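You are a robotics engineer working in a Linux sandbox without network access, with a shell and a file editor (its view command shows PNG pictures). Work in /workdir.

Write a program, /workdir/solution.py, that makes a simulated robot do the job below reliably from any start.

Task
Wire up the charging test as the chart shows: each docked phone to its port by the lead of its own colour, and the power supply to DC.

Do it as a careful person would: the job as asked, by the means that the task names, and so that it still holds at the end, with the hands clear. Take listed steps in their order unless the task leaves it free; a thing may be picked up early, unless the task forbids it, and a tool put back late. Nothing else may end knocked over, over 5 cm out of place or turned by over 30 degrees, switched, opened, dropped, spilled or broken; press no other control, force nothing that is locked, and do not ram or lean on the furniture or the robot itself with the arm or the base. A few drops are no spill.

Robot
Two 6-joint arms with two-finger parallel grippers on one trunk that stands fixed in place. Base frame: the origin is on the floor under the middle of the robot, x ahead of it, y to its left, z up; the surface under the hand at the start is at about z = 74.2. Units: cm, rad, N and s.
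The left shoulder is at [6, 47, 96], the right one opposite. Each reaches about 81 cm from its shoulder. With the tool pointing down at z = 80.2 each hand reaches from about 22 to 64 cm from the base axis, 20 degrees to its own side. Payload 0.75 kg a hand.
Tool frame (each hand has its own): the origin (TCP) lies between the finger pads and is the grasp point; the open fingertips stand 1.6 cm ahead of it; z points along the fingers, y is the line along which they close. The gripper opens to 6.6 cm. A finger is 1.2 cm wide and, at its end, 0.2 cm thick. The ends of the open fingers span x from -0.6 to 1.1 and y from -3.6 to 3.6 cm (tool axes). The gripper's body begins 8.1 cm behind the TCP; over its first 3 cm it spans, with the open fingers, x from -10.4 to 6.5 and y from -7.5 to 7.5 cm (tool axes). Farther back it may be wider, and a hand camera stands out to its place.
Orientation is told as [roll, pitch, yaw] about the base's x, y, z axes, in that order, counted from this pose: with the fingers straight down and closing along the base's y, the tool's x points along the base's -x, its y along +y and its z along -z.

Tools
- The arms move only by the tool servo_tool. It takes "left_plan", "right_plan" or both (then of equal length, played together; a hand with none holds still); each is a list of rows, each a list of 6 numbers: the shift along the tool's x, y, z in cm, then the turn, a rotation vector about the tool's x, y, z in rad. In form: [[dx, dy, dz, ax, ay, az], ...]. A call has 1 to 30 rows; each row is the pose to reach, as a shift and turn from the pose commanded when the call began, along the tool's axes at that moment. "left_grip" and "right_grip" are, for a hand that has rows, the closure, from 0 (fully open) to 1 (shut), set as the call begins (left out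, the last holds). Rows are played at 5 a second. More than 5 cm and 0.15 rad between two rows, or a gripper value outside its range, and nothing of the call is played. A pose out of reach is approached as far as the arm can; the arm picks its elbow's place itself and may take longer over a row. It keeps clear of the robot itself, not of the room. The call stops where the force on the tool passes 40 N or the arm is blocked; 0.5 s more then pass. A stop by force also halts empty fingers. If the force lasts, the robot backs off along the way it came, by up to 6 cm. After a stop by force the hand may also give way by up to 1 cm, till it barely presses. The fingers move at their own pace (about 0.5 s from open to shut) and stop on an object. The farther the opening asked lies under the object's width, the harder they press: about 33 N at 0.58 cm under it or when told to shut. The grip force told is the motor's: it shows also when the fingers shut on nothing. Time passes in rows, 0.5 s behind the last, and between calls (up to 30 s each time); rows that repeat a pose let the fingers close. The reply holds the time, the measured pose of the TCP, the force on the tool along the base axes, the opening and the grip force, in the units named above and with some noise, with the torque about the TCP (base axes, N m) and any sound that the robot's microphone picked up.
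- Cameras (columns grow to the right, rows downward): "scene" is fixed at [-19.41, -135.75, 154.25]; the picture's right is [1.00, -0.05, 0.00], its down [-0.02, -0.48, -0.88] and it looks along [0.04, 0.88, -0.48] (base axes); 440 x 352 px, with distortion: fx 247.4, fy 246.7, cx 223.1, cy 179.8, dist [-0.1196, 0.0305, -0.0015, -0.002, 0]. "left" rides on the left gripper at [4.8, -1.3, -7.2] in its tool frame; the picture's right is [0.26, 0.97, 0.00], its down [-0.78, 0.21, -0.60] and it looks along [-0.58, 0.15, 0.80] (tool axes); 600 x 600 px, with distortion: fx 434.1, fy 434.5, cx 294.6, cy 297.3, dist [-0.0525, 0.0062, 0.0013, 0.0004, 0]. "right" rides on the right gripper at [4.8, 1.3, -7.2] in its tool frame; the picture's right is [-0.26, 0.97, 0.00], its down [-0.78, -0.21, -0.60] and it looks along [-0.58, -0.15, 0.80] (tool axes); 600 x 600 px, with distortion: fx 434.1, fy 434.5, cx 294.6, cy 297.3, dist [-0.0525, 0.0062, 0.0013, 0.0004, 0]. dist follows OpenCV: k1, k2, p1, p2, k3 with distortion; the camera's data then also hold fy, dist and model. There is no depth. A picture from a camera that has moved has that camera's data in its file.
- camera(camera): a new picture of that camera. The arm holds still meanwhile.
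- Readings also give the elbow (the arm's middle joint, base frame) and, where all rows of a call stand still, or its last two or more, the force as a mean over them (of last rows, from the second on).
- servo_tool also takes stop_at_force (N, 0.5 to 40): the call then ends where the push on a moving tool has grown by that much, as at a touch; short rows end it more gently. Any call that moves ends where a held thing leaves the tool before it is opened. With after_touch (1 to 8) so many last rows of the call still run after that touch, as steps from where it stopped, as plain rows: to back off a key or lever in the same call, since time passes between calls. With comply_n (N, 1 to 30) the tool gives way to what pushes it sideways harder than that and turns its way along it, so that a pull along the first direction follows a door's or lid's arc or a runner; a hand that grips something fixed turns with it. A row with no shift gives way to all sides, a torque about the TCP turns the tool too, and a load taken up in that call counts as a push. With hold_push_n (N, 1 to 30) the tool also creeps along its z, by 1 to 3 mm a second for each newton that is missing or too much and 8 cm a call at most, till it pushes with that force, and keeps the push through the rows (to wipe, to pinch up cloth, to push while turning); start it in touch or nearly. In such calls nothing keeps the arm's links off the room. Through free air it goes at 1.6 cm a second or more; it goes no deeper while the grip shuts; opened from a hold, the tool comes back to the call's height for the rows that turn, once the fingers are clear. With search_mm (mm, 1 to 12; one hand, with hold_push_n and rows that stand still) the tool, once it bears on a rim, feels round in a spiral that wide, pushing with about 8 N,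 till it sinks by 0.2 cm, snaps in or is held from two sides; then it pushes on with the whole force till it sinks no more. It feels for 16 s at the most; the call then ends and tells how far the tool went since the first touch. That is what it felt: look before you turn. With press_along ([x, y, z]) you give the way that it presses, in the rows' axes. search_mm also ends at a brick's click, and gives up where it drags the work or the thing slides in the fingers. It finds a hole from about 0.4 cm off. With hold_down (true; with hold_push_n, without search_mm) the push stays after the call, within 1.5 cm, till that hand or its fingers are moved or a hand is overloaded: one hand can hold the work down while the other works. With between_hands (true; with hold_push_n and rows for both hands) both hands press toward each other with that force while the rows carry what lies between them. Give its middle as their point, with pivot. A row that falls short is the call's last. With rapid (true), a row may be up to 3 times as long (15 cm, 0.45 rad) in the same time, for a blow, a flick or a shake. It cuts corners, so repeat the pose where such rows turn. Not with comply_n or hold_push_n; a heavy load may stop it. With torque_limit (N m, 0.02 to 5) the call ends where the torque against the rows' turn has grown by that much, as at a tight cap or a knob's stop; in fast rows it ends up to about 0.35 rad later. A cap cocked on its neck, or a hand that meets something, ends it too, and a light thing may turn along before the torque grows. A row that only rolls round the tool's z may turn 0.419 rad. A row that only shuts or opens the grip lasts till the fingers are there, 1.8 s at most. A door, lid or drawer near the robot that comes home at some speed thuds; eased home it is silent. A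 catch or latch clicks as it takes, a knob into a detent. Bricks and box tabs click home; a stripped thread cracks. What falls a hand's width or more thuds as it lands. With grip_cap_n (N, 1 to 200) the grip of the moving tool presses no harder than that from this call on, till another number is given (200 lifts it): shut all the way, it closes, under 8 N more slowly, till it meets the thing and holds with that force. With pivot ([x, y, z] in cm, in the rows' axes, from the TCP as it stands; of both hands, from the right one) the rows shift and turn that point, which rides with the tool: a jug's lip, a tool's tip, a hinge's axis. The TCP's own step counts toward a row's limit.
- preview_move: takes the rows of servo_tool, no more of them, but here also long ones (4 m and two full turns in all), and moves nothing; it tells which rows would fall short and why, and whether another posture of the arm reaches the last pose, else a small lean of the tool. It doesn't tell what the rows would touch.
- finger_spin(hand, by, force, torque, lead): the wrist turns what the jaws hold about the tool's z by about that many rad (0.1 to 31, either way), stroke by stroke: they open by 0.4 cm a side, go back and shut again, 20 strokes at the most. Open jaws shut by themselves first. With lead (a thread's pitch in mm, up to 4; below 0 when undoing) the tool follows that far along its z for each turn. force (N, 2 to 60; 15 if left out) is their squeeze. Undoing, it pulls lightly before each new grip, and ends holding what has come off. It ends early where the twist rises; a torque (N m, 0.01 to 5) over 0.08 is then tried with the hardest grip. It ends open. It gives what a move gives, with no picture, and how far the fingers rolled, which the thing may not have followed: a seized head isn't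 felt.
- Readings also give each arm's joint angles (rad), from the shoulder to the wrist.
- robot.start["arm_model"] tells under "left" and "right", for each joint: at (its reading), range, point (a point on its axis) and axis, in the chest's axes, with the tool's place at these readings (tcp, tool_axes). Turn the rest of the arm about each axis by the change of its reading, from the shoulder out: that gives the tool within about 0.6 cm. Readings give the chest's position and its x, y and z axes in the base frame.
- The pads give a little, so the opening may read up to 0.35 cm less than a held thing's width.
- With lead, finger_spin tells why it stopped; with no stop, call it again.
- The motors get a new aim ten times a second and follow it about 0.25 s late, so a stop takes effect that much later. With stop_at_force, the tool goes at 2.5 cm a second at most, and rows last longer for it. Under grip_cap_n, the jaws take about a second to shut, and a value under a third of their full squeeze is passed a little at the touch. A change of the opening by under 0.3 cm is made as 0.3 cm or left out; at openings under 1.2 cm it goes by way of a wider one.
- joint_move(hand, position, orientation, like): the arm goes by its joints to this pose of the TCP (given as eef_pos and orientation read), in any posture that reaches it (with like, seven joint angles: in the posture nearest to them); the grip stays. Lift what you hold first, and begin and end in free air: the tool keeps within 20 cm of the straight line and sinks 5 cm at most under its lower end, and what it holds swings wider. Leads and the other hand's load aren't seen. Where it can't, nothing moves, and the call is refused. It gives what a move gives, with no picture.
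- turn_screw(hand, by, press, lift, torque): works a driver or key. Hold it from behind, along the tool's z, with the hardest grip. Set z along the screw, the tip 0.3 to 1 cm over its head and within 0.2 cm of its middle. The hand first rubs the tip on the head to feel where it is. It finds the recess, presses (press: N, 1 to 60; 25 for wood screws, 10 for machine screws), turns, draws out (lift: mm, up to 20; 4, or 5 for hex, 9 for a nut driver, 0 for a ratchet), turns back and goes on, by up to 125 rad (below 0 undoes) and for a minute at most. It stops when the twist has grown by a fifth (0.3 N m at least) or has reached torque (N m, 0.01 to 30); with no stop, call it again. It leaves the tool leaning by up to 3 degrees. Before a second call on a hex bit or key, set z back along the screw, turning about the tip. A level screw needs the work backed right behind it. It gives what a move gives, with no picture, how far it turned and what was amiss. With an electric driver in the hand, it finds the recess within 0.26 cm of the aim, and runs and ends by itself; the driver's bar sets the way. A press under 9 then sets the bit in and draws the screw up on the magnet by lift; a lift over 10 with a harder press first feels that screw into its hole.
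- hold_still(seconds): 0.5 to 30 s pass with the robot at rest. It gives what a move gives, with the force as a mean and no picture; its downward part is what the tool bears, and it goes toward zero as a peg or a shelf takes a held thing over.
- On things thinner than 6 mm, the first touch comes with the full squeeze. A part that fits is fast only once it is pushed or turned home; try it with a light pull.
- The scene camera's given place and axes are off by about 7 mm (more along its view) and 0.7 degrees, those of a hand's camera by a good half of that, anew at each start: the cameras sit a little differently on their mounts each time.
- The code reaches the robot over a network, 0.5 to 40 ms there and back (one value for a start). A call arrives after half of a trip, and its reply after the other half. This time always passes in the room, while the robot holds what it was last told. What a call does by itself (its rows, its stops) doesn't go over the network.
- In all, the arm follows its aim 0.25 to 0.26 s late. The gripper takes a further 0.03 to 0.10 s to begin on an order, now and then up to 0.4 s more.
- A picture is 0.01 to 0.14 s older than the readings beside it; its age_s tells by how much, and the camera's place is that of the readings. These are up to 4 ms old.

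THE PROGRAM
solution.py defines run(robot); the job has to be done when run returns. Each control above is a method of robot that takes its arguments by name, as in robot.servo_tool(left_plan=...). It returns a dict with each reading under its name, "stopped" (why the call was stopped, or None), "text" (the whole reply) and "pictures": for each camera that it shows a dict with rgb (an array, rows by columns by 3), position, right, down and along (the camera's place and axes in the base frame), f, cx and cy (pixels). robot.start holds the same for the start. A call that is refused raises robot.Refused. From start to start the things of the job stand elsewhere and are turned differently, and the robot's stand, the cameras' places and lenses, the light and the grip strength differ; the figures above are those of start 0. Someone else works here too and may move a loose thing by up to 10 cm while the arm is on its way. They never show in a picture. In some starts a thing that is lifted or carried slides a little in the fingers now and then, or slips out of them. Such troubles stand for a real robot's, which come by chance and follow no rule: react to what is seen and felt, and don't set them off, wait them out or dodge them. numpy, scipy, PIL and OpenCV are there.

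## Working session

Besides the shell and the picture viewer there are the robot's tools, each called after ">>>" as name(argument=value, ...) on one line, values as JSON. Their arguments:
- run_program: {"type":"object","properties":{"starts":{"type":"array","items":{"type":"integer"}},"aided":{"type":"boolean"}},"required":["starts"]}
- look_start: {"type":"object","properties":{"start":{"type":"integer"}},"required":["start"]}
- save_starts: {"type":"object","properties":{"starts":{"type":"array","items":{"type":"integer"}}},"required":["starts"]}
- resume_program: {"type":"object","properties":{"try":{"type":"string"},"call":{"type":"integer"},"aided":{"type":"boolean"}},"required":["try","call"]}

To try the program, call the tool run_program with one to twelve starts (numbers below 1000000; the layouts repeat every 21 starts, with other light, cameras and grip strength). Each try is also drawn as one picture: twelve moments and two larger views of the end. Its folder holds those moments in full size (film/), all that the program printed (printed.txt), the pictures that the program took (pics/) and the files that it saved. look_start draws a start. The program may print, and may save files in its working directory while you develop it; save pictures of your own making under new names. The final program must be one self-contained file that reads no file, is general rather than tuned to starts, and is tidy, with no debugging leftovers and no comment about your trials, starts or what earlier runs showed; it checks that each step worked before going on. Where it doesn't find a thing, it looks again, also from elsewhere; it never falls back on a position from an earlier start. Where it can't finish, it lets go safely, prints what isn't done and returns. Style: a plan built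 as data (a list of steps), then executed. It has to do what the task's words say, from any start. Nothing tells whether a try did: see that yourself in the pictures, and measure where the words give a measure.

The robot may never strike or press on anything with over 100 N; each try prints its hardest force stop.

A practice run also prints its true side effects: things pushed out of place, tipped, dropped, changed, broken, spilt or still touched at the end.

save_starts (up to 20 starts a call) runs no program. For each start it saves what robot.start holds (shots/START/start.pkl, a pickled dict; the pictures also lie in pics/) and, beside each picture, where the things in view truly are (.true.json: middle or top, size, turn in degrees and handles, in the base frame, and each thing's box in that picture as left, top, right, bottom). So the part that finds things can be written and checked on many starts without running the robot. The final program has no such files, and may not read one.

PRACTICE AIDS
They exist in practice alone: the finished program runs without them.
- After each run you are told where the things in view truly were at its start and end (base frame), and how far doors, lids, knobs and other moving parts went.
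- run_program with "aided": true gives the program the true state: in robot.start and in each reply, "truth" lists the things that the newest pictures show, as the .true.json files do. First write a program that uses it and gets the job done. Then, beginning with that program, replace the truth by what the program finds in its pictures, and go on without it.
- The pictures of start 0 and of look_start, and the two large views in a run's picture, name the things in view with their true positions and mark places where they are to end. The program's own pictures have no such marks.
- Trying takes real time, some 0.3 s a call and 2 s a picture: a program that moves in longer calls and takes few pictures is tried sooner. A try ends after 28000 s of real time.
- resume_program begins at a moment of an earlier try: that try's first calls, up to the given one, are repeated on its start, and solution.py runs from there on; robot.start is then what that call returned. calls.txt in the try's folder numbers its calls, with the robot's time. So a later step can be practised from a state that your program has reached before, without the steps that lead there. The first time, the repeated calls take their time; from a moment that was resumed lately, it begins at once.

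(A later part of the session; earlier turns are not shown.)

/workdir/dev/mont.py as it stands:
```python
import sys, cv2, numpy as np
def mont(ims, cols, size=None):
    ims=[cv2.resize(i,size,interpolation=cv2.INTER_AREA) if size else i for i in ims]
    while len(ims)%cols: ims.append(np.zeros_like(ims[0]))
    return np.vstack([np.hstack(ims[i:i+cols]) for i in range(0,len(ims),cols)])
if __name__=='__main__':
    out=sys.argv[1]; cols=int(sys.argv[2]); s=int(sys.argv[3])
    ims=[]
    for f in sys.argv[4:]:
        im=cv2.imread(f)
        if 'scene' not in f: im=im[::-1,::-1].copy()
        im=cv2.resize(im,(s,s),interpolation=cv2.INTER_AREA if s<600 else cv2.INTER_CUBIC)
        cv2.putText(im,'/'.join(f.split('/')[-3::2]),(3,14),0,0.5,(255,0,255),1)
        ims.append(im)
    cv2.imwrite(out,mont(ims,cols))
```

```bash
cd /workdir; cat dev/data.py; cat dev/ba2.py; cat dev/an5.py; cat solution.py
```

```text
import sys; sys.path.insert(0,'/workdir/dev')
from lib import *; from vis import *
RIG={0:(53.45,-6.63,-7.1),7:(49.15,10.1,0.4),15:(53.56,3.98,10.8)}
def rigT(s): x,y,a=RIG[s]; return frame((x,y,74.2),(0,0,np.radians(a)))
def calib(s):
    st,O,yaw,rec=pickle.load(open(f'/workdir/runs/007_start{s}/rec.pkl','rb')); out=[]; last=st
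    for h,p,R,o in rec:
        if o['pictures']: out.append((h,o['pictures'][h],last))
        else: last=o
    return st,out
def draw(view,E,M,out=None,k=1,gam=.7):
    im=(255*(view.rgb[...,::-1]/255.)**gam).astype(np.uint8); im=cv2.resize(im,None,fx=k,fy=k,interpolation=cv2.INTER_CUBIC)
    P,uv,n,ok=layout(view,E,M)
    idx=out['i'] if out else np.flatnonzero(ok)
    for j,i in enumerate(idx):
        t=np.array([-n[i,1],n[i,0]])*1.5; a=((uv[i]-t+.5)*k-.5)*16; b=((uv[i]+t+.5)*k-.5)*16
        cv2.line(im,tuple(a.astype(int)),tuple(b.astype(int)),(0,255,0) if out and out['w'][j]>.4 else (255,0,255),1,cv2.LINE_AA,4)
    return im
def pics(log):
    out=[]; last=None
    for n,k,o in log:
        if 'left_width' in o: last=o
        for h,p in o['pictures'].items():
            if h!='scene': out.append((h,p,last))
    return out
def tcp(o,h): return frame(o[h+'_eef_pos'],rpy2R(o[h+'_orientation']))
from data import *
from scipy.optimize import least_squares
from mont import mont
a=pics(pickle.load(open('../runs/004_start0/log.pkl','rb'))); b=pics(pickle.load(open('../runs/005_start0/log.pkl','rb')))
h,p,o=a[0]; v=View(p); Mt=inv(inv(tcp(o,h))@v.told); assert h=='right'
par=dict(xa=-.11,ya=0.,za=1.65,xb=.82,yb=0.,zb=1.62,xf=-2.2,yf=.55,xo=1.58,yo=1.62,xc=.82,yc=.14,xd=-.11,yd=0.)
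def fingers(p,w):
    it=[]
    for s in(1,-1):
        f=lambda x,y,z:np.array([x,s*(y+w/2),z]); A=f(-.1,p['ya'],p['za']);B=f(.85,p['yb'],p['zb']);F=f(p['xf'],p['yf'],-4);O=f(p['xo'],p['yo'],-2);C=f(p['xc'],p['yc'],1.6);D=f(p['xd'],p['yd'],1.6)
        L=lambda a,b,t0,t1:(a+t0*(b-a),a+t1*(b-a))
        it+=[(*L(A,B,.25,.9),-s*Y+.3*Z,STEP,5,'tip'),(*L(D,F,.04,.65),-s*Y-.2*X,STEP,16,'front'),(*L(C,O,.04,.6),X+s*.5*Y,STEP,12,'outer')]
    return Edges(it)
D=[(0,)+x for x in a[2:]+b[2:]]
D=[d for d in D if d[3][d[1]+'_width']>6]
for s in range(40):
    st=pickle.load(open(f'../shots/{s}/start.pkl','rb')); D+=[(s,h,st['pictures'][h],st) for h in('left','right')]
P0=dict(par)
V=[View(d[2]) for d in D]; M0=[inv(inv(tcp(d[3],d[1]))@v.told) for d,v in zip(D,V)]; Ms=list(M0); names=list(par); cov=np.diag([.25]*3+[.005]*3)**2
W=[d[3][d[1]+'_width'] for d in D]
for it in range(8):
    A=np.eye(len(names))/.05**2; bb=np.array([P0[k]-par[k] for k in names])/.05**2; stat={}; ims=[]; offs=[]
    for j,v in enumerate(V):
        E=fingers(par,W[j]); dP=np.array([(fingers({**par,k:par[k]+1e-4},W[j]).P-E.P)/1e-4 for k in names])
        M,C,out=fit(v,E,M0[j],cov,reach=30 if it<2 else 0,sig=(6,4,3,2) if it<3 else (2,1.5,1.2),M=None if it<2 else Ms[j],noise=.7); Ms[j]=M
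        i=out['i']; P=apply(M,E.P[i]); J=jac(v,P,out['n']); Jp=np.einsum('nk,pnk->np',J[:,:3]@M[:3,:3],dP[:,i]); w=out['w']; W0=np.linalg.inv(cov); x0=twist(M@inv(M0[j]))
        Hcc=J.T@(J*w[:,None])+W0; Hpc=Jp.T@(J*w[:,None]); S=Hpc@np.linalg.inv(Hcc); g=1 if D[j][0] or j>=len(D)-80 else .5
        A+=g*(Jp.T@(Jp*w[:,None])-S@Hpc.T); bb+=g*(Jp.T@(w*out['r'])-S@(J.T@(w*out['r'])-W0@x0)); offs.append(np.r_[x0[:3],np.degrees(x0[3:]),w.mean(),W[j]])
        for t,ww,rr in zip(E.tag[i],w,out['r']): stat.setdefault(t,[]).append((ww,rr))
        if it==7: ims.append(draw(v,E,M,out))
    d=np.linalg.solve(A,bb); par={k:par[k]+dd for k,dd in zip(names,d)}
print({k:float(round(v,3)) for k,v in par.items()})
print(' '.join(f'{t}:{len(a)},{np.mean(np.array(a)[:,0]):.2f},{np.sqrt(np.average(np.array(a)[:,1]**2,weights=np.array(a)[:,0])):.2f}' for t,a in stat.items()))
offs=np.array(offs); np.set_printoptions(precision=2,suppress=True); print(offs[-80::2].mean(0),offs[-80::2].std(0),offs[-79::2].mean(0),offs[-79::2].std(0),offs[:,6].min(),sep='\n')
print(offs[[j for j in range(len(D)-80) if D[j][1]=='right']][::2])
cv2.imwrite('z.png',mont([ims[i] for i in (3,len(D)-85,len(D)-80+int(np.argmin(offs[-80:,6])))],3))
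from data import *
from scipy.optimize import least_squares
np.set_printoptions(precision=2,suppress=True,linewidth=200)
par,res=pickle.load(open('res2.pkl','rb')); E,boxes=rig(par)
for s in (0,7,15):
    st,_=calib(s); D=[]
    for ss,h,pic,o,M in res:
        if ss!=s: continue
        v=View(pic); K=Kin(st['arm_model'][h]); T=frame(o[h+'_eef_pos'],rpy2R(o[h+'_orientation']))
        q=K.ik(T[:3,3],T[:3,:3],np.array(o[h+'_joint angles'])[K.k]); mount=inv(T)@v.told
        M,C,out=fit(v,E,M,np.diag([.7]*3+[.06]*3)**2,lambda M,uv:~hidden(boxes,inv(M)[:3,3],E.P),sig=(1,1))
        P=apply(M,E.P[out['i']]); J=jac(v,P,out['n'])*np.sqrt(out['w'])[:,None]
        J=J/np.sqrt(out['w'].sum())
        p,R,Jq=K.fk(q); c=p-R[:,2]*10; g=np.array([np.cross(Jq[3:,j],c-(p-np.cross(Jq[:3,j],Jq[3:,j])*-1))[2] for j in range(6)])
        D.append((h,K,q,mount,M,J,Jq[2]+np.cross(Jq[3:].T,-R[:,2]*10)[:,2]))
    for model in ('const','grav'):
        def r(x,show=False):
            B=rigT(s)@frame((x[0],x[1],0),(0,0,x[2])); out=[];rr=[]
            for h,K,q,mount,M,J,g in D:
                y=x[3:21] if h=='left' else x[21:39]
                p,R,_=K.fk(q+y[:6]+(y[12:18]*g/30 if model=='grav' else 0)); Mp=inv(inv(B)@frame(p,R)@mount@untwist(y[6:12]))
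                t=twist(Mp@inv(M)); out.append(np.linalg.cholesky(J.T@J+1e-6*np.eye(6)).T@t); rr.append(np.r_[np.linalg.norm(out[-1]),t[:3],np.degrees(t[3:])])
            if show: print(s,model,'px/cam err rms',np.sqrt((np.array(rr)**2).mean(0)),'B',x[:3]*[1,1,57],'\n  L',x[3:9]*57,x[9:12],x[12:15]*57,x[15:21]*57,'\n  R',x[21:27]*57,x[27:30],x[30:33]*57,x[33:39]*57); print('  ',np.array(rr)[:,0].round(1)) if model=='grav' else 0
            pr=np.r_[[1,1,.02],2*([.04]*6+[.3]*3+[.007]*3+[.02]*6)]
            return np.r_[np.concatenate(out),x/pr]
        x=least_squares(r,np.zeros(39),loss='soft_l1').x; r(x,True)
import sys, os, json
sys.path.insert(0,'/workdir/dev')
from lib import *
def run(robot):
    b=Bot(robot); rng=np.random.default_rng(1); rec=[]; cmd={}
    def goto(h,p,R,grip=None,hold=1,tag=''):
        p0,Rm=cmd[h]; d=Rm.T@(p-p0); w=Rot.from_matrix(Rm.T@R).as_rotvec()
        n=int(max(1,np.ceil(np.linalg.norm(d)/3),np.ceil(np.linalg.norm(w)/.1)))
        rows=[list(map(float,np.r_[d,w]*(i+1)/n)) for i in range(n)]; rows+=[rows[-1]]*hold
        k={h+'_plan':rows}
        if grip is not None: k[h+'_grip']=grip
        o=b.call('servo_tool',**k); cmd[h]=(p,R); rec.append((h,p,R,o,tag))
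        if o['stopped'] or 'reach' in o['text']: print(o['stopped'])
        return o
    def cam(h): rec.append((h,*cmd[h],b.cam(h),'cam'))
    for h,P in(('left',[49,13]),('right',[47,-22]),('left',[47,0.5])):
        R=toolR(-7,30); K=Kin(robot.start['arm_model'][h]); p=np.array(P+[82.])
        o=b.call('joint_move',hand=h,position=list(p),orientation=list(R2rpy(R))); cmd[h]=(p,R)
        goto(h,p,R,grip=.8); cam(h)
        for z in np.arange(78,73,-.2):
            p=np.array(P+[z]); o=goto(h,p,R,hold=4,tag='press')
            if o[h+'_ft_force'][2]>14: break
        cam(h)
        q0=K.ik(p,R,np.array(o[h+'_joint angles'])[K.k])
        for i in range(30):
            p,R1,_=K.fk(q0+rng.uniform(-1,1,6)*[.02,.006,.01,.025,.012,.02])
            o=goto(h,p,R1,hold=6,tag='press')
            if o['stopped']: break
            if i%6==0: cam(h)
        goto(h,np.array(P+[82.]),R); goto(h,np.array([30,(35 if h=='left' else -35),100.]),R)
    pickle.dump((robot.start,rec),open('rec.pkl','wb'))
```

View /workdir/start0/pics/000_scene.png

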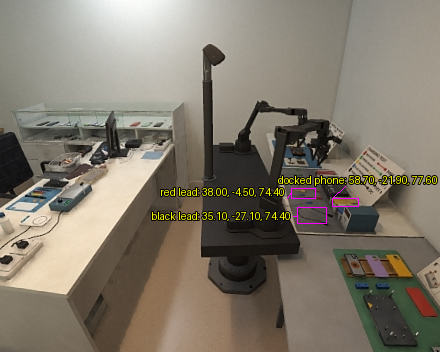

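```bash
cd /workdir; cat dev/mont.py; cat dev/zoom.py; ls shots/0 shots/0/pics runs/005_start0 runs/005_start0/pics; cat shots/0/pics/*scene.true.json | head -c 3000; python3 dev/mont.py dev/m1.png 4 450 shots/{0,1,2,3}/pics/*left.png shots/{0,1,2,3}/pics/*right.png
```

```text
import sys, cv2, numpy as np
def mont(ims, cols, size=None):
    ims=[cv2.resize(i,size,interpolation=cv2.INTER_AREA) if size else i for i in ims]
    while len(ims)%cols: ims.append(np.zeros_like(ims[0]))
    return np.vstack([np.hstack(ims[i:i+cols]) for i in range(0,len(ims),cols)])
if __name__=='__main__':
    out=sys.argv[1]; cols=int(sys.argv[2]); s=int(sys.argv[3])
    ims=[]
    for f in sys.argv[4:]:
        im=cv2.imread(f)
        if 'scene' not in f: im=im[::-1,::-1].copy()
        im=cv2.resize(im,(s,s),interpolation=cv2.INTER_AREA if s<600 else cv2.INTER_CUBIC)
        cv2.putText(im,'/'.join(f.split('/')[-3::2]),(3,14),0,0.5,(255,0,255),1)
        ims.append(im)
    cv2.imwrite(out,mont(ims,cols))
import sys,cv2,numpy as np
def zoom(f,x0,y0,x1,y1,k,gam=0.7,grid=20):
    im=cv2.imread(f)[::-1,::-1] if isinstance(f,str) else f
    c=im[y0:y1,x0:x1]; c=(255*(c/255.)**gam).astype(np.uint8)
    c=cv2.resize(c,None,fx=k,fy=k,interpolation=cv2.INTER_CUBIC)
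    if grid:
      for x in range((x0//grid+1)*grid,x1,grid):
        X=int((x-x0+.5)*k); cv2.line(c,(X,0),(X,6),(255,0,255),1); cv2.putText(c,str(x),(X-12,18),0,.4,(255,0,255),1)
      for y in range((y0//grid+1)*grid,y1,grid):
        Y=int((y-y0+.5)*k); cv2.line(c,(0,Y),(6,Y),(255,0,255),1); cv2.putText(c,str(y),(8,Y+4),0,.4,(255,0,255),1)
    return c
runs/005_start0:
calls.txt
film
film.png
log.pkl
pics
printed.txt
solution.py

runs/005_start0/pics:
000_left.json
000_left.png
000_right.json
000_right.png
000_scene.json
000_scene.png
007_right.json
007_right.png
010_right.json
010_right.png
011_left.json
011_left.png
017_right.json
017_right.png
018_left.json
018_left.png
020_right.json
020_right.png
021_left.json
021_left.png
024_right.json
024_right.png
025_left.json
025_left.png
029_right.json
029_right.png
030_left.json
030_left.png
035_right.json
035_right.png
036_left.json
036_left.png

shots/0:
pics
start.pkl

shots/0/pics:
000_left.json
000_left.png
000_left.true.json
000_right.json
000_right.png
000_right.true.json
000_scene.json
000_scene.png
000_scene.true.json
{"time_s": 0.0, "things": [{"name": "red lead", "centre": [38.0, -4.5, 74.4], "corners": [[47.7, -2.9, 74.6], [34.3, 0.5, 74.4], [31.8, -6.5, 74.4], [44.8, -11.5, 74.6]], "top_z": 74.6, "box": [291, 188, 315, 198]}, {"name": "red slim plug", "centre": [49.9, -3.6, 74.6], "size": [1.3, 0.8, 3.2], "yaw": -108.0, "tilt": 90, "foot_top_z": [74.2, 75.0]}, {"name": "red wide plug", "centre": [47.2, -12.2, 74.6], "size": [1.7, 0.9, 3.6], "yaw": -108.0, "tilt": 90, "foot_top_z": [74.2, 75.1]}, {"name": "green lead", "centre": [35.2, 26.4, 74.4], "corners": [[44.6, 29.3, 74.6], [31.7, 31.8, 74.3], [29.6, 22.8, 74.3], [42.9, 20.4, 74.6]], "top_z": 74.6}, {"name": "green slim plug", "centre": [46.9, 28.8, 74.6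], "size": [1.3, 0.8, 3.2], "yaw": -100.0, "tilt": 90, "foot_top_z": [74.2, 75.0]}, {"name": "green wide plug", "centre": [45.4, 20.0, 74.6], "size": [1.7, 0.9, 3.6], "yaw": -100.0, "tilt": 90, "foot_top_z": [74.2, 75.1]}, {"name": "yellow lead", "centre": [31.2, 4.6, 74.3], "corners": [[41.0, 6.1, 74.6], [28.8, 10.7, 74.3], [25.4, 1.8, 74.0], [37.6, -2.7, 74.7]], "top_z": 74.7}, {"name": "yellow slim plug", "centre": [43.2, 5.4, 74.6], "size": [1.3, 0.8, 3.2], "yaw": -109.0, "tilt": 90, "foot_top_z": [74.2, 75.0]}, {"name": "yellow wide plug", "centre": [40.0, -3.4, 74.7], "size": [1.7, 0.9, 3.6], "yaw": -107.0, "tilt": 89, "foot_top_z": [74.2, 75.2]}, {"name": "blue lead", "centre": [28.0, -13.7, 74.3], "corners": [[37.1, -17.0, 74.6], [36.0, -7.9, 74.7], [22.9, -10.0, 73.8], [24.3, -18.8, 74.2]], "top_z": 74.7}, {"name": "blue slim plug", "centre": [38.3, -7.6, 74.6], "size": [1.3, 0.8, 3.2], "yaw": -83.0, "tilt": 87, "foot_top_z": [74.2, 75.1]}, {"name": "blue wide plug", "centre": [39.5, -16.7, 74.6], "size": [1.7, 0.9, 3.6], "yaw": -82.0, "tilt": 90, "foot_top_z": [74.2, 75.1]}, {"name": "black lead", "centre": [35.1, -27.1, 74.4], "corners": [[44.6, -29.2, 74.7], [34.3, -20.8, 74.4], [29.0, -28.0, 74.4], [38.7, -36.0, 74.7]], "top_z": 74.7, "box": [297, 207, 326, 223]}, {"name": "black round plug", "centre": [46.5, -30.9, 74.7], "size": [1.2, 1.1, 3.8], "yaw": -131.0, "tilt": 90, "foot_top_z": [74.2, 75.3]}, {"name": "black round plug", "centre": [40.7, -37.7, 74.7], "size": [1.2, 1.1, 3.8], "yaw": -131.0, "tilt": 90, "foot_top_z": [74.2, 75.3]}, {"name": "docked phone", "centre": [58.7, -21.9, 77.6], "size": [6.8, 14.2, 0.8], "yaw": -97.0, "tilt": 0, "foot_top_z": [77.2, 78.0], "box": [332, 198, 358, 206]}]}
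```

View /workdir/dev/m1.png

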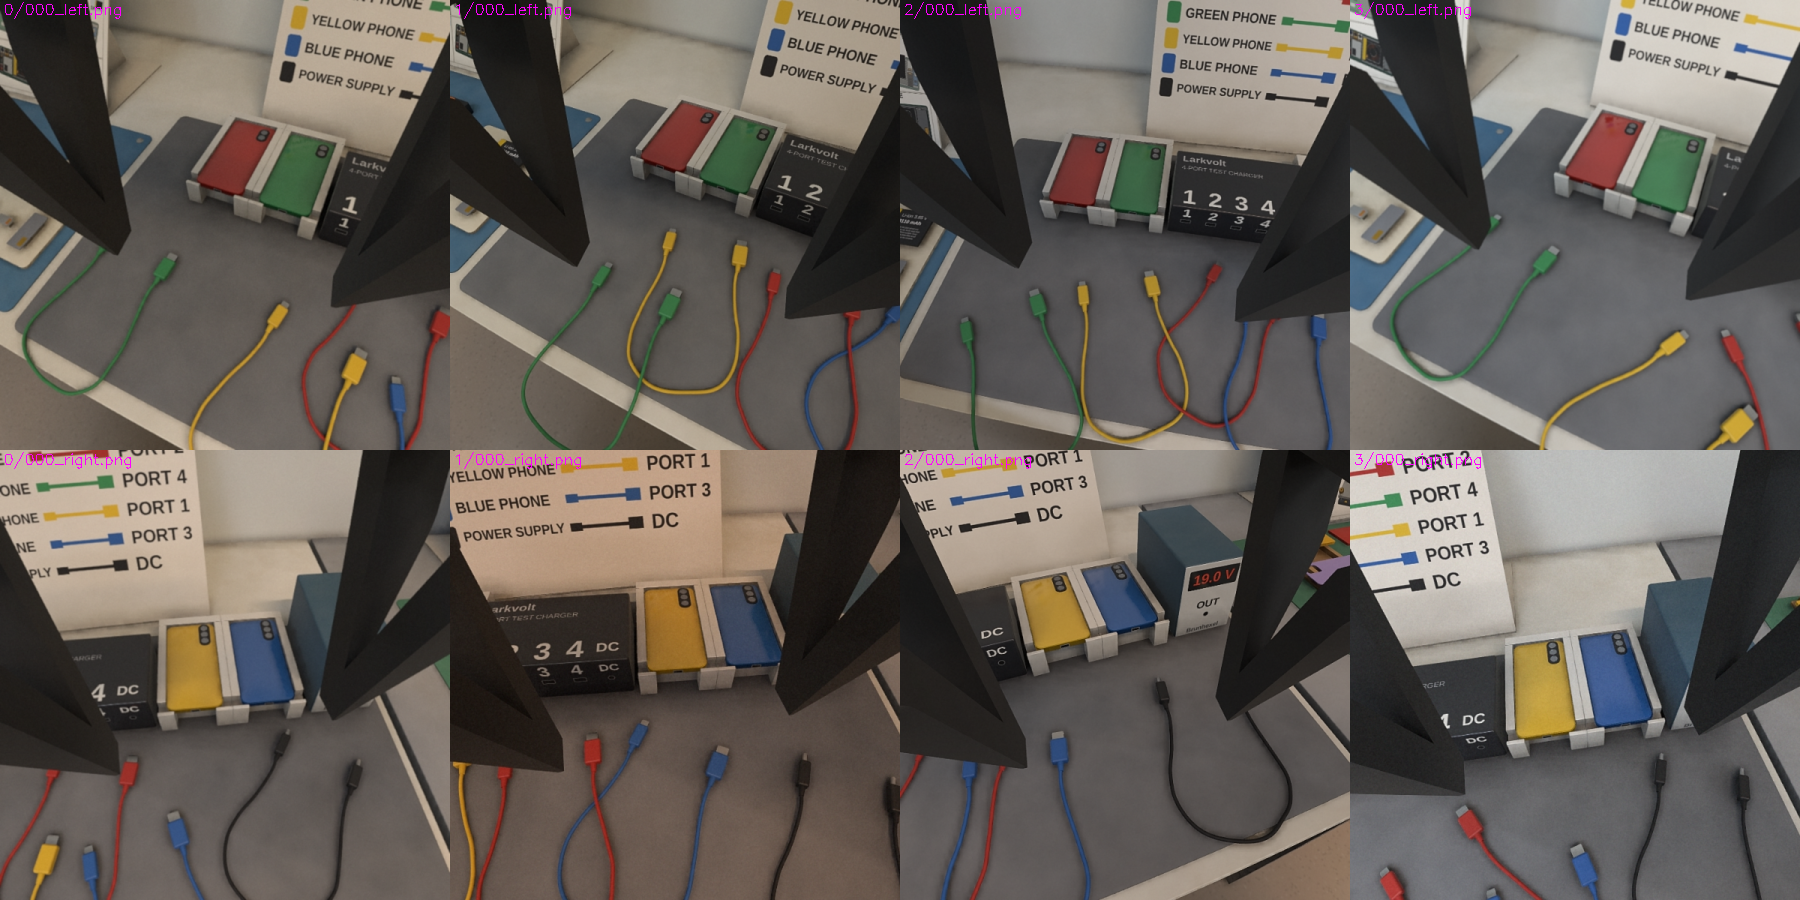

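```bash
cd /workdir; python3 dev/mont.py dev/m2.png 3 600 runs/005_start0/pics/{007_right,017_right,020_right,024_right,029_right,035_right}.png; cat runs/005_start0/solution.py; cat runs/005_start0/printed.txt
```

```text
import sys, os
sys.path.insert(0,'/workdir/dev')
from lib import *
def run(robot):
    b=Bot(robot)
    tilt=30
    def tcp(p,R): return np.array(p)-R@np.array([0.0,0,1.6])
    R=toolR(-19,tilt); a=np.array([np.cos(np.radians(-18)),np.sin(np.radians(-18)),0])
    g=np.array([47.5,-12.3,74.4])-0.5*a
    b.go('left',[40,12,84],toolR(-60,30),n=2)
    b.go('right',tcp(g+[0,0,3],R),R,grip=0.5,n=3); b.cam('right')
    b.go('right',tcp(g+[0,0,1],R),R,n=2); b.cam('right'); b.cam('left')
    for i in range(4):
        d=R.T@np.array([0,0,-.3])
        o=b.call('servo_tool',right_plan=[list(d)+[0,0,0]]*3); print(o['right_eef_pos'],o['right_ft_force'])
    b.cam('right'); b.cam('left')
    o=b.call('servo_tool',right_plan=[[0]*6]*4,right_grip=1); print(o['right_eef_pos'],o['right_ft_force'],o['right_width'],o['right_grasp_force'])
    b.cam('right'); b.cam('left')
    b.go('right',tcp(g+[0,0,3.5],R),R,n=1); b.cam('right'); b.cam('left')
    R=toolR(-8,tilt); a=np.array([np.cos(np.radians(-7)),np.sin(np.radians(-7)),0]); l=np.array([-a[1],a[0],0])
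    s=np.array([60.5,-7.5,74.2+3.0])-6.86*a+3.6*l+[.3,-.1,0]
    b.go('right',tcp(s-6*a,R),R,n=3); b.cam('right'); b.cam('left')
    b.go('right',tcp(s-3.3*a,R),R,n=3); b.cam('right'); b.cam('left')
    b.save()
1 left t 3.1 err [-0.13 -0.42  0.76] [-0.5 -0.4 -0.4] F [-0.1, -0.3, 1.6] w 6.59 None []
2 left t 4.1 err [ 0.03 -0.02  0.03] [-0.2  0.1  0.3] F [-0.3, 0.1, 1.4] w 6.59 None []
3 right t 6.8 err [-0.14 -0.5   0.06] [-0.4  0.1 -0.1] F [-2.1, -2.7, 1.7] w 3.29 None []
4 right t 7.7 err [0.15 0.09 0.08] [ 0.2 -0.3 -0.1] F [-2.8, -3.5, 1.2] w 3.29 None []
5 right t 8.7 err [0.06 0.24 0.05] [ 0.3 -0.3  0. ] F [-1.8, -2.6, 1.6] w 3.29 None []
7 right t 9.6 err [-0.2   0.15  0.04] [-0.1  0.5 -0. ] F [-1.4, -2.4, 1.7] w 3.29 None []
8 right t 10.5 err [0.15 0.12 0.08] [ 0.1 -0.2  0.1] F [-2.0, -0.9, 1.6] w 3.29 None []
[46.53, -11.66, 76.72] [-0.4, 0.0, 1.0]
[46.42, -11.76, 76.32] [-0.8, -1.3, 1.9]
[46.43, -11.79, 76.1] [-2.4, -2.9, 2.6]
[46.44, -11.76, 76.09] [-5.0, -2.7, 7.5]
[46.46, -11.79, 76.09] [-4.7, -3.4, 7.1] 1.59 33.1
20 right t 17.9 err [-0.21 -0.27 -1.67] [-0.8  0.8  0.2] F [3.0, 3.9, -3.2] w 1.59 None []
23 right t 19.5 err [0.03 0.09 1.13] [ 0.6 -0.3 -0.2] F [-3.1, -5.5, 0.7] w 1.59 None []
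24 right t 20.4 err [0.02 0.09 0.02] [0.1 0.1 0.2] F [-4.2, -4.9, 0.9] w 1.59 None []
25 right t 21.3 err [0.06 0.1  0.05] [ 0.2 -0.1  0.2] F [0.5, 1.1, 1.1] w 1.59 None []
28 right t 22.3 err [ 0.01 -0.36 -0.06] [-0.2  0.  -0.6] F [-2.6, -3.8, 0.8] w 1.59 None []
29 right t 23.2 err [ 0.13  0.08 -0.03] [-0.2  0.   0.1] F [-4.8, -6.1, 1.3] w 1.59 None []
30 right t 24.1 err [ 0.12  0.12 -0.06] [-0.1 -0.   0.2] F [1.2, 1.4, -0.3] w 1.59 None []
```

View /workdir/dev/m2.png

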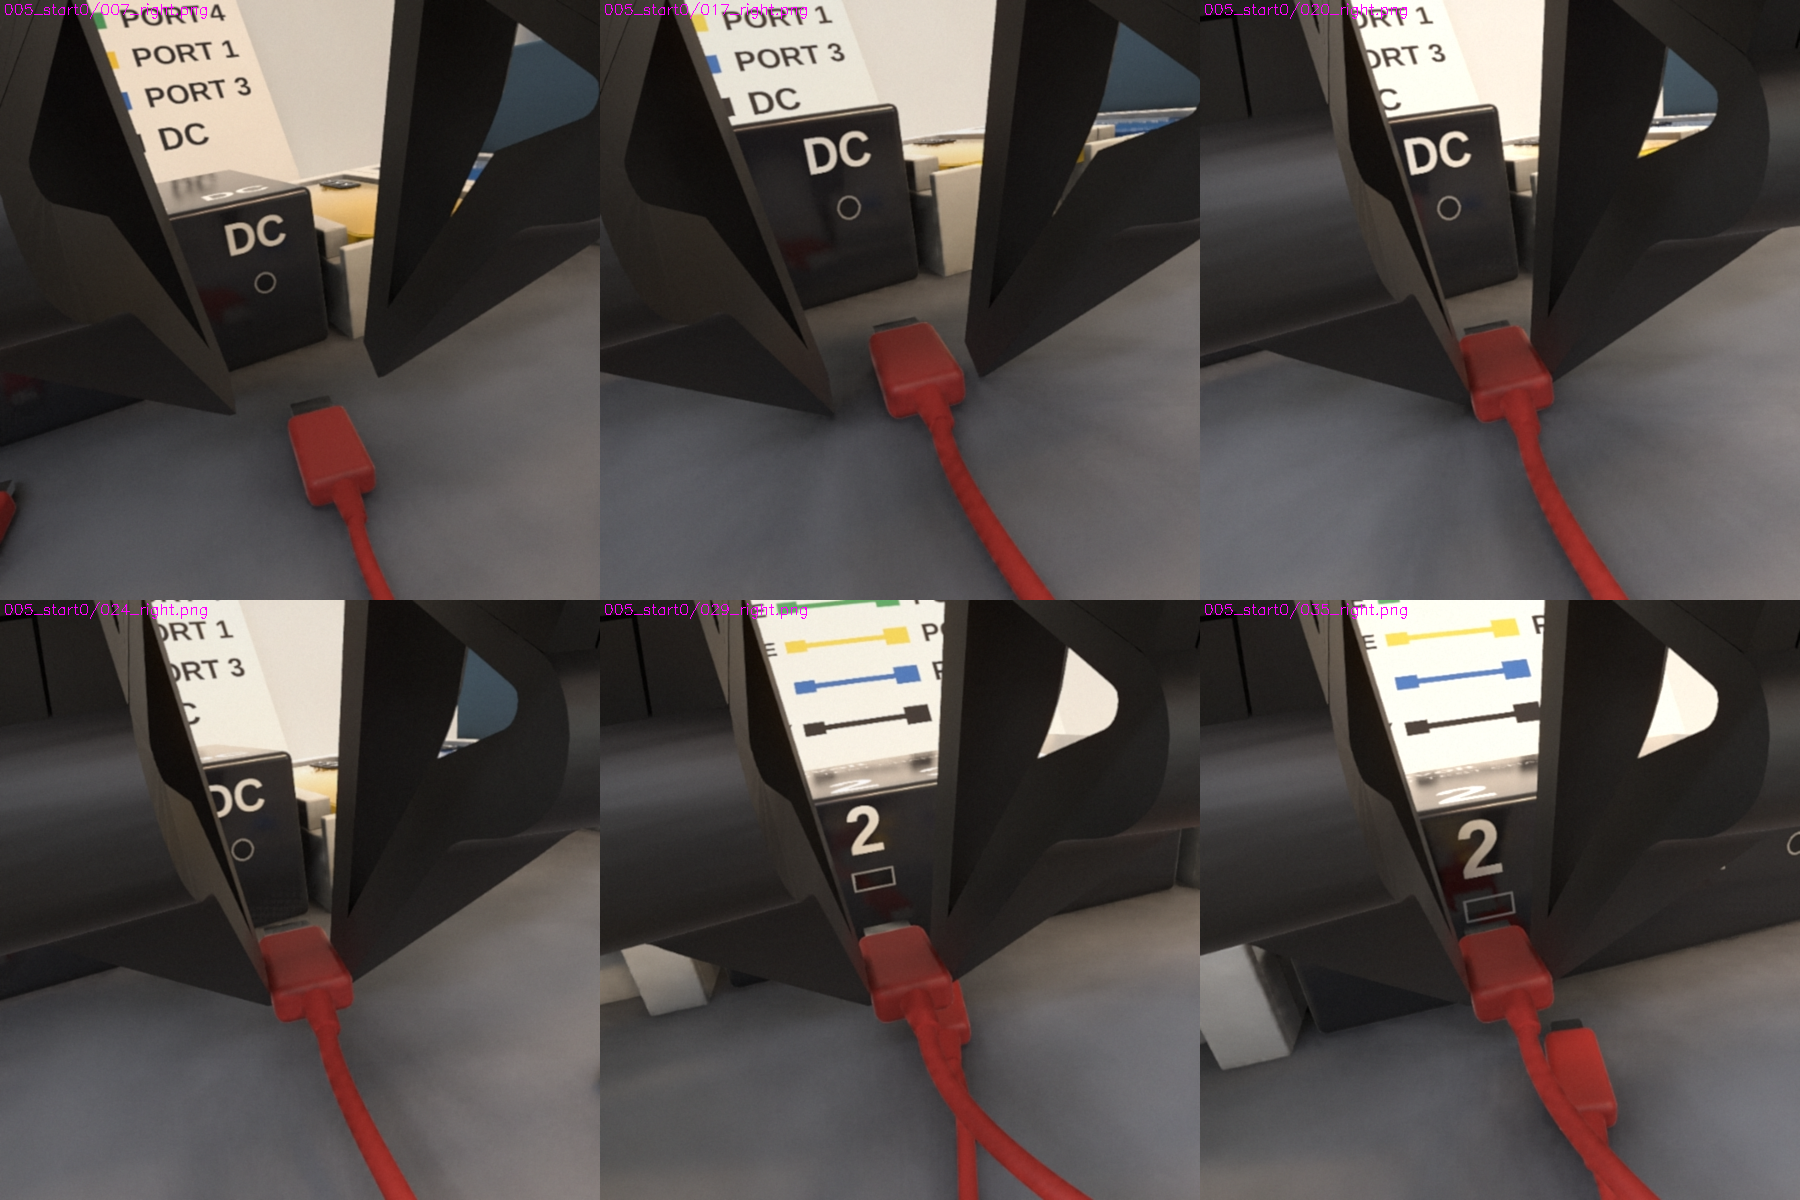

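```bash
cd /workdir/dev; cat > t1.py <<'E'
from data import *
import json,glob
np.set_printoptions(precision=3,suppress=True,linewidth=200)
st=pickle.load(open('../shots/0/start.pkl','rb'))
print([k for k in st]); print(st['arm_model']['left']); print(st['arm_model']['right'])
zs=[]
for s in range(40):
    st=pickle.load(open(f'../shots/{s}/start.pkl','rb'))
    th={}
    for f in glob.glob(f'../shots/{s}/pics/*.true.json'):
        for t in json.load(open(f))['things']: th[(t['name'],tuple(t['centre']))]=t
    if s in(0,): print([(k,t.get('size'),t.get('yaw')) for k,t in th.items() if 'plug' not in k[0] and 'lead' not in k[0]])
    zs.append((min(t['foot_top_z'][0] for k,t in th.items() if 'plug' in k[0]),st['chest position'][2],st['left_eef_pos'][2]))
print(np.array(zs).T)
print(st['pictures']['left'].keys())
E
python3 t1.py
```

```text
['stopped', 'text', 't', 'left_eef_pos', 'left_orientation', 'left_ft_force', 'left_moment', 'left_width', 'left_grasp_force', 'left_joint angles', 'left_elbow', 'right_eef_pos', 'right_orientation', 'right_ft_force', 'right_moment', 'right_width', 'right_grasp_force', 'right_joint angles', 'right_elbow', 'chest position', 'chest axes', 'pictures', 'arm_model']
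{'at': [0.94824, 0.48887, 0.00017, 0.97354, 0.00279, 1.69559, 0.94248], 'range': [[-3.05433, 3.05433], [-1.81514, 1.22173], [0.0, 0.0], [0.03491, 3.10669], [-3.05433, 3.05433], [-1.8326, 2.19911], [-3.05433, 3.05433]], 'point': [[6.0, 47.0, -4.81], [6.0, 47.0, 0.0], [6.0, 47.0, 0.0], [17.28, 31.28, 23.69], [28.87, 15.13, 25.86], [34.67, 7.05, 26.94], [34.55, 7.18, 16.46]], 'axis': [[0.0, 0.0, -1.0], [0.8124, 0.5831, 0.0], [0.0, 0.0, 0.0], [0.8124, 0.5831, 0.0], [-0.5797, 0.8076, -0.1082], [0.8126, 0.5829, -0.0027], [0.0117, -0.0117, 0.9999]], 'slides': [False, False, False, False, False, False, False], 'tcp': [34.44, 7.29, 6.97], 'tool_axes': [[-0.9999, 0.0052, 0.011], [0.0053, 0.9999, 0.0116], [-0.0109, 0.0117, -0.9999]]}
{'at': [0.71017, 0.12933, 0.0, 1.47358, 0.00052, 1.55422, 0.7025], 'range': [[-3.05433, 3.05433], [-1.81514, 1.22173], [0.0, 0.0], [0.03491, 3.10669], [-3.05433, 3.05433], [-1.8326, 2.19911], [-3.05433, 3.05433]], 'point': [[6.0, -47.0, -4.8], [6.0, -47.0, 0.0], [6.0, -47.0, 0.0], [13.41, -40.63, 28.98], [28.57, -27.59, 28.34], [36.15, -21.08, 28.01], [36.02, -21.18, 17.54]], 'axis': [[0.0, 0.0, 1.0], [-0.6519, 0.7583, 0.0], [0.0, 0.0, 0.0], [-0.6519, 0.7583, 0.0], [0.7579, 0.6516, -0.0322], [-0.6519, 0.7583, 0.0005], [-0.0122, -0.0099, -0.9999]], 'slides': [False, False, False, False, False, False, False], 'tcp': [35.91, -21.28, 8.04], 'tool_axes': [[-0.9999, -0.0068, 0.0115], [-0.0069, 0.9999, -0.0098], [-0.0114, -0.0099, -0.9999]]}
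[(('docked phone', (58.7, -21.9, 77.6)), [6.8, 14.2, 0.8], -97.0)]
[[ 74.2   74.2   74.2   74.2   74.2   74.2   74.2   74.2   74.2   74.2   74.2   74.2   74.2   74.2   74.2   74.2   74.1   74.2   74.2   74.2   74.2   74.2   74.2   74.2   74.2   74.2   74.2   74.2
   74.2   74.2   74.2   74.2   74.2   74.2   74.2   74.2   74.2   74.1   74.2   74.2 ]
 [ 95.99  96.    95.98  95.99  96.    95.98  96.01  95.99  96.02  96.    96.    96.    96.    95.99  96.    95.99  96.01  96.    96.    96.    96.01  96.    96.01  96.01  96.02  96.01  95.99  95.99
   96.    96.01  95.99  95.99  95.99  96.01  95.98  95.98  96.    95.99  96.01  96.  ]
 [102.96 102.02 106.84 101.1  104.88  97.61 103.38 107.64  97.58 102.93  97.61 100.78  97.46  97.63 107.97 108.06 107.57  97.55 103.49 100.37 103.15 100.55 109.55 110.68 105.27 101.42 101.1   97.58
  106.61 102.78 102.33  97.63 104.71 101.68 106.05 109.35 109.01 101.57 103.24 103.65]]
dict_keys(['position', 'right', 'down', 'along', 'f', 'cx', 'cy', 'fy', 'dist', 'model', 'age_s', 'rgb'])
```

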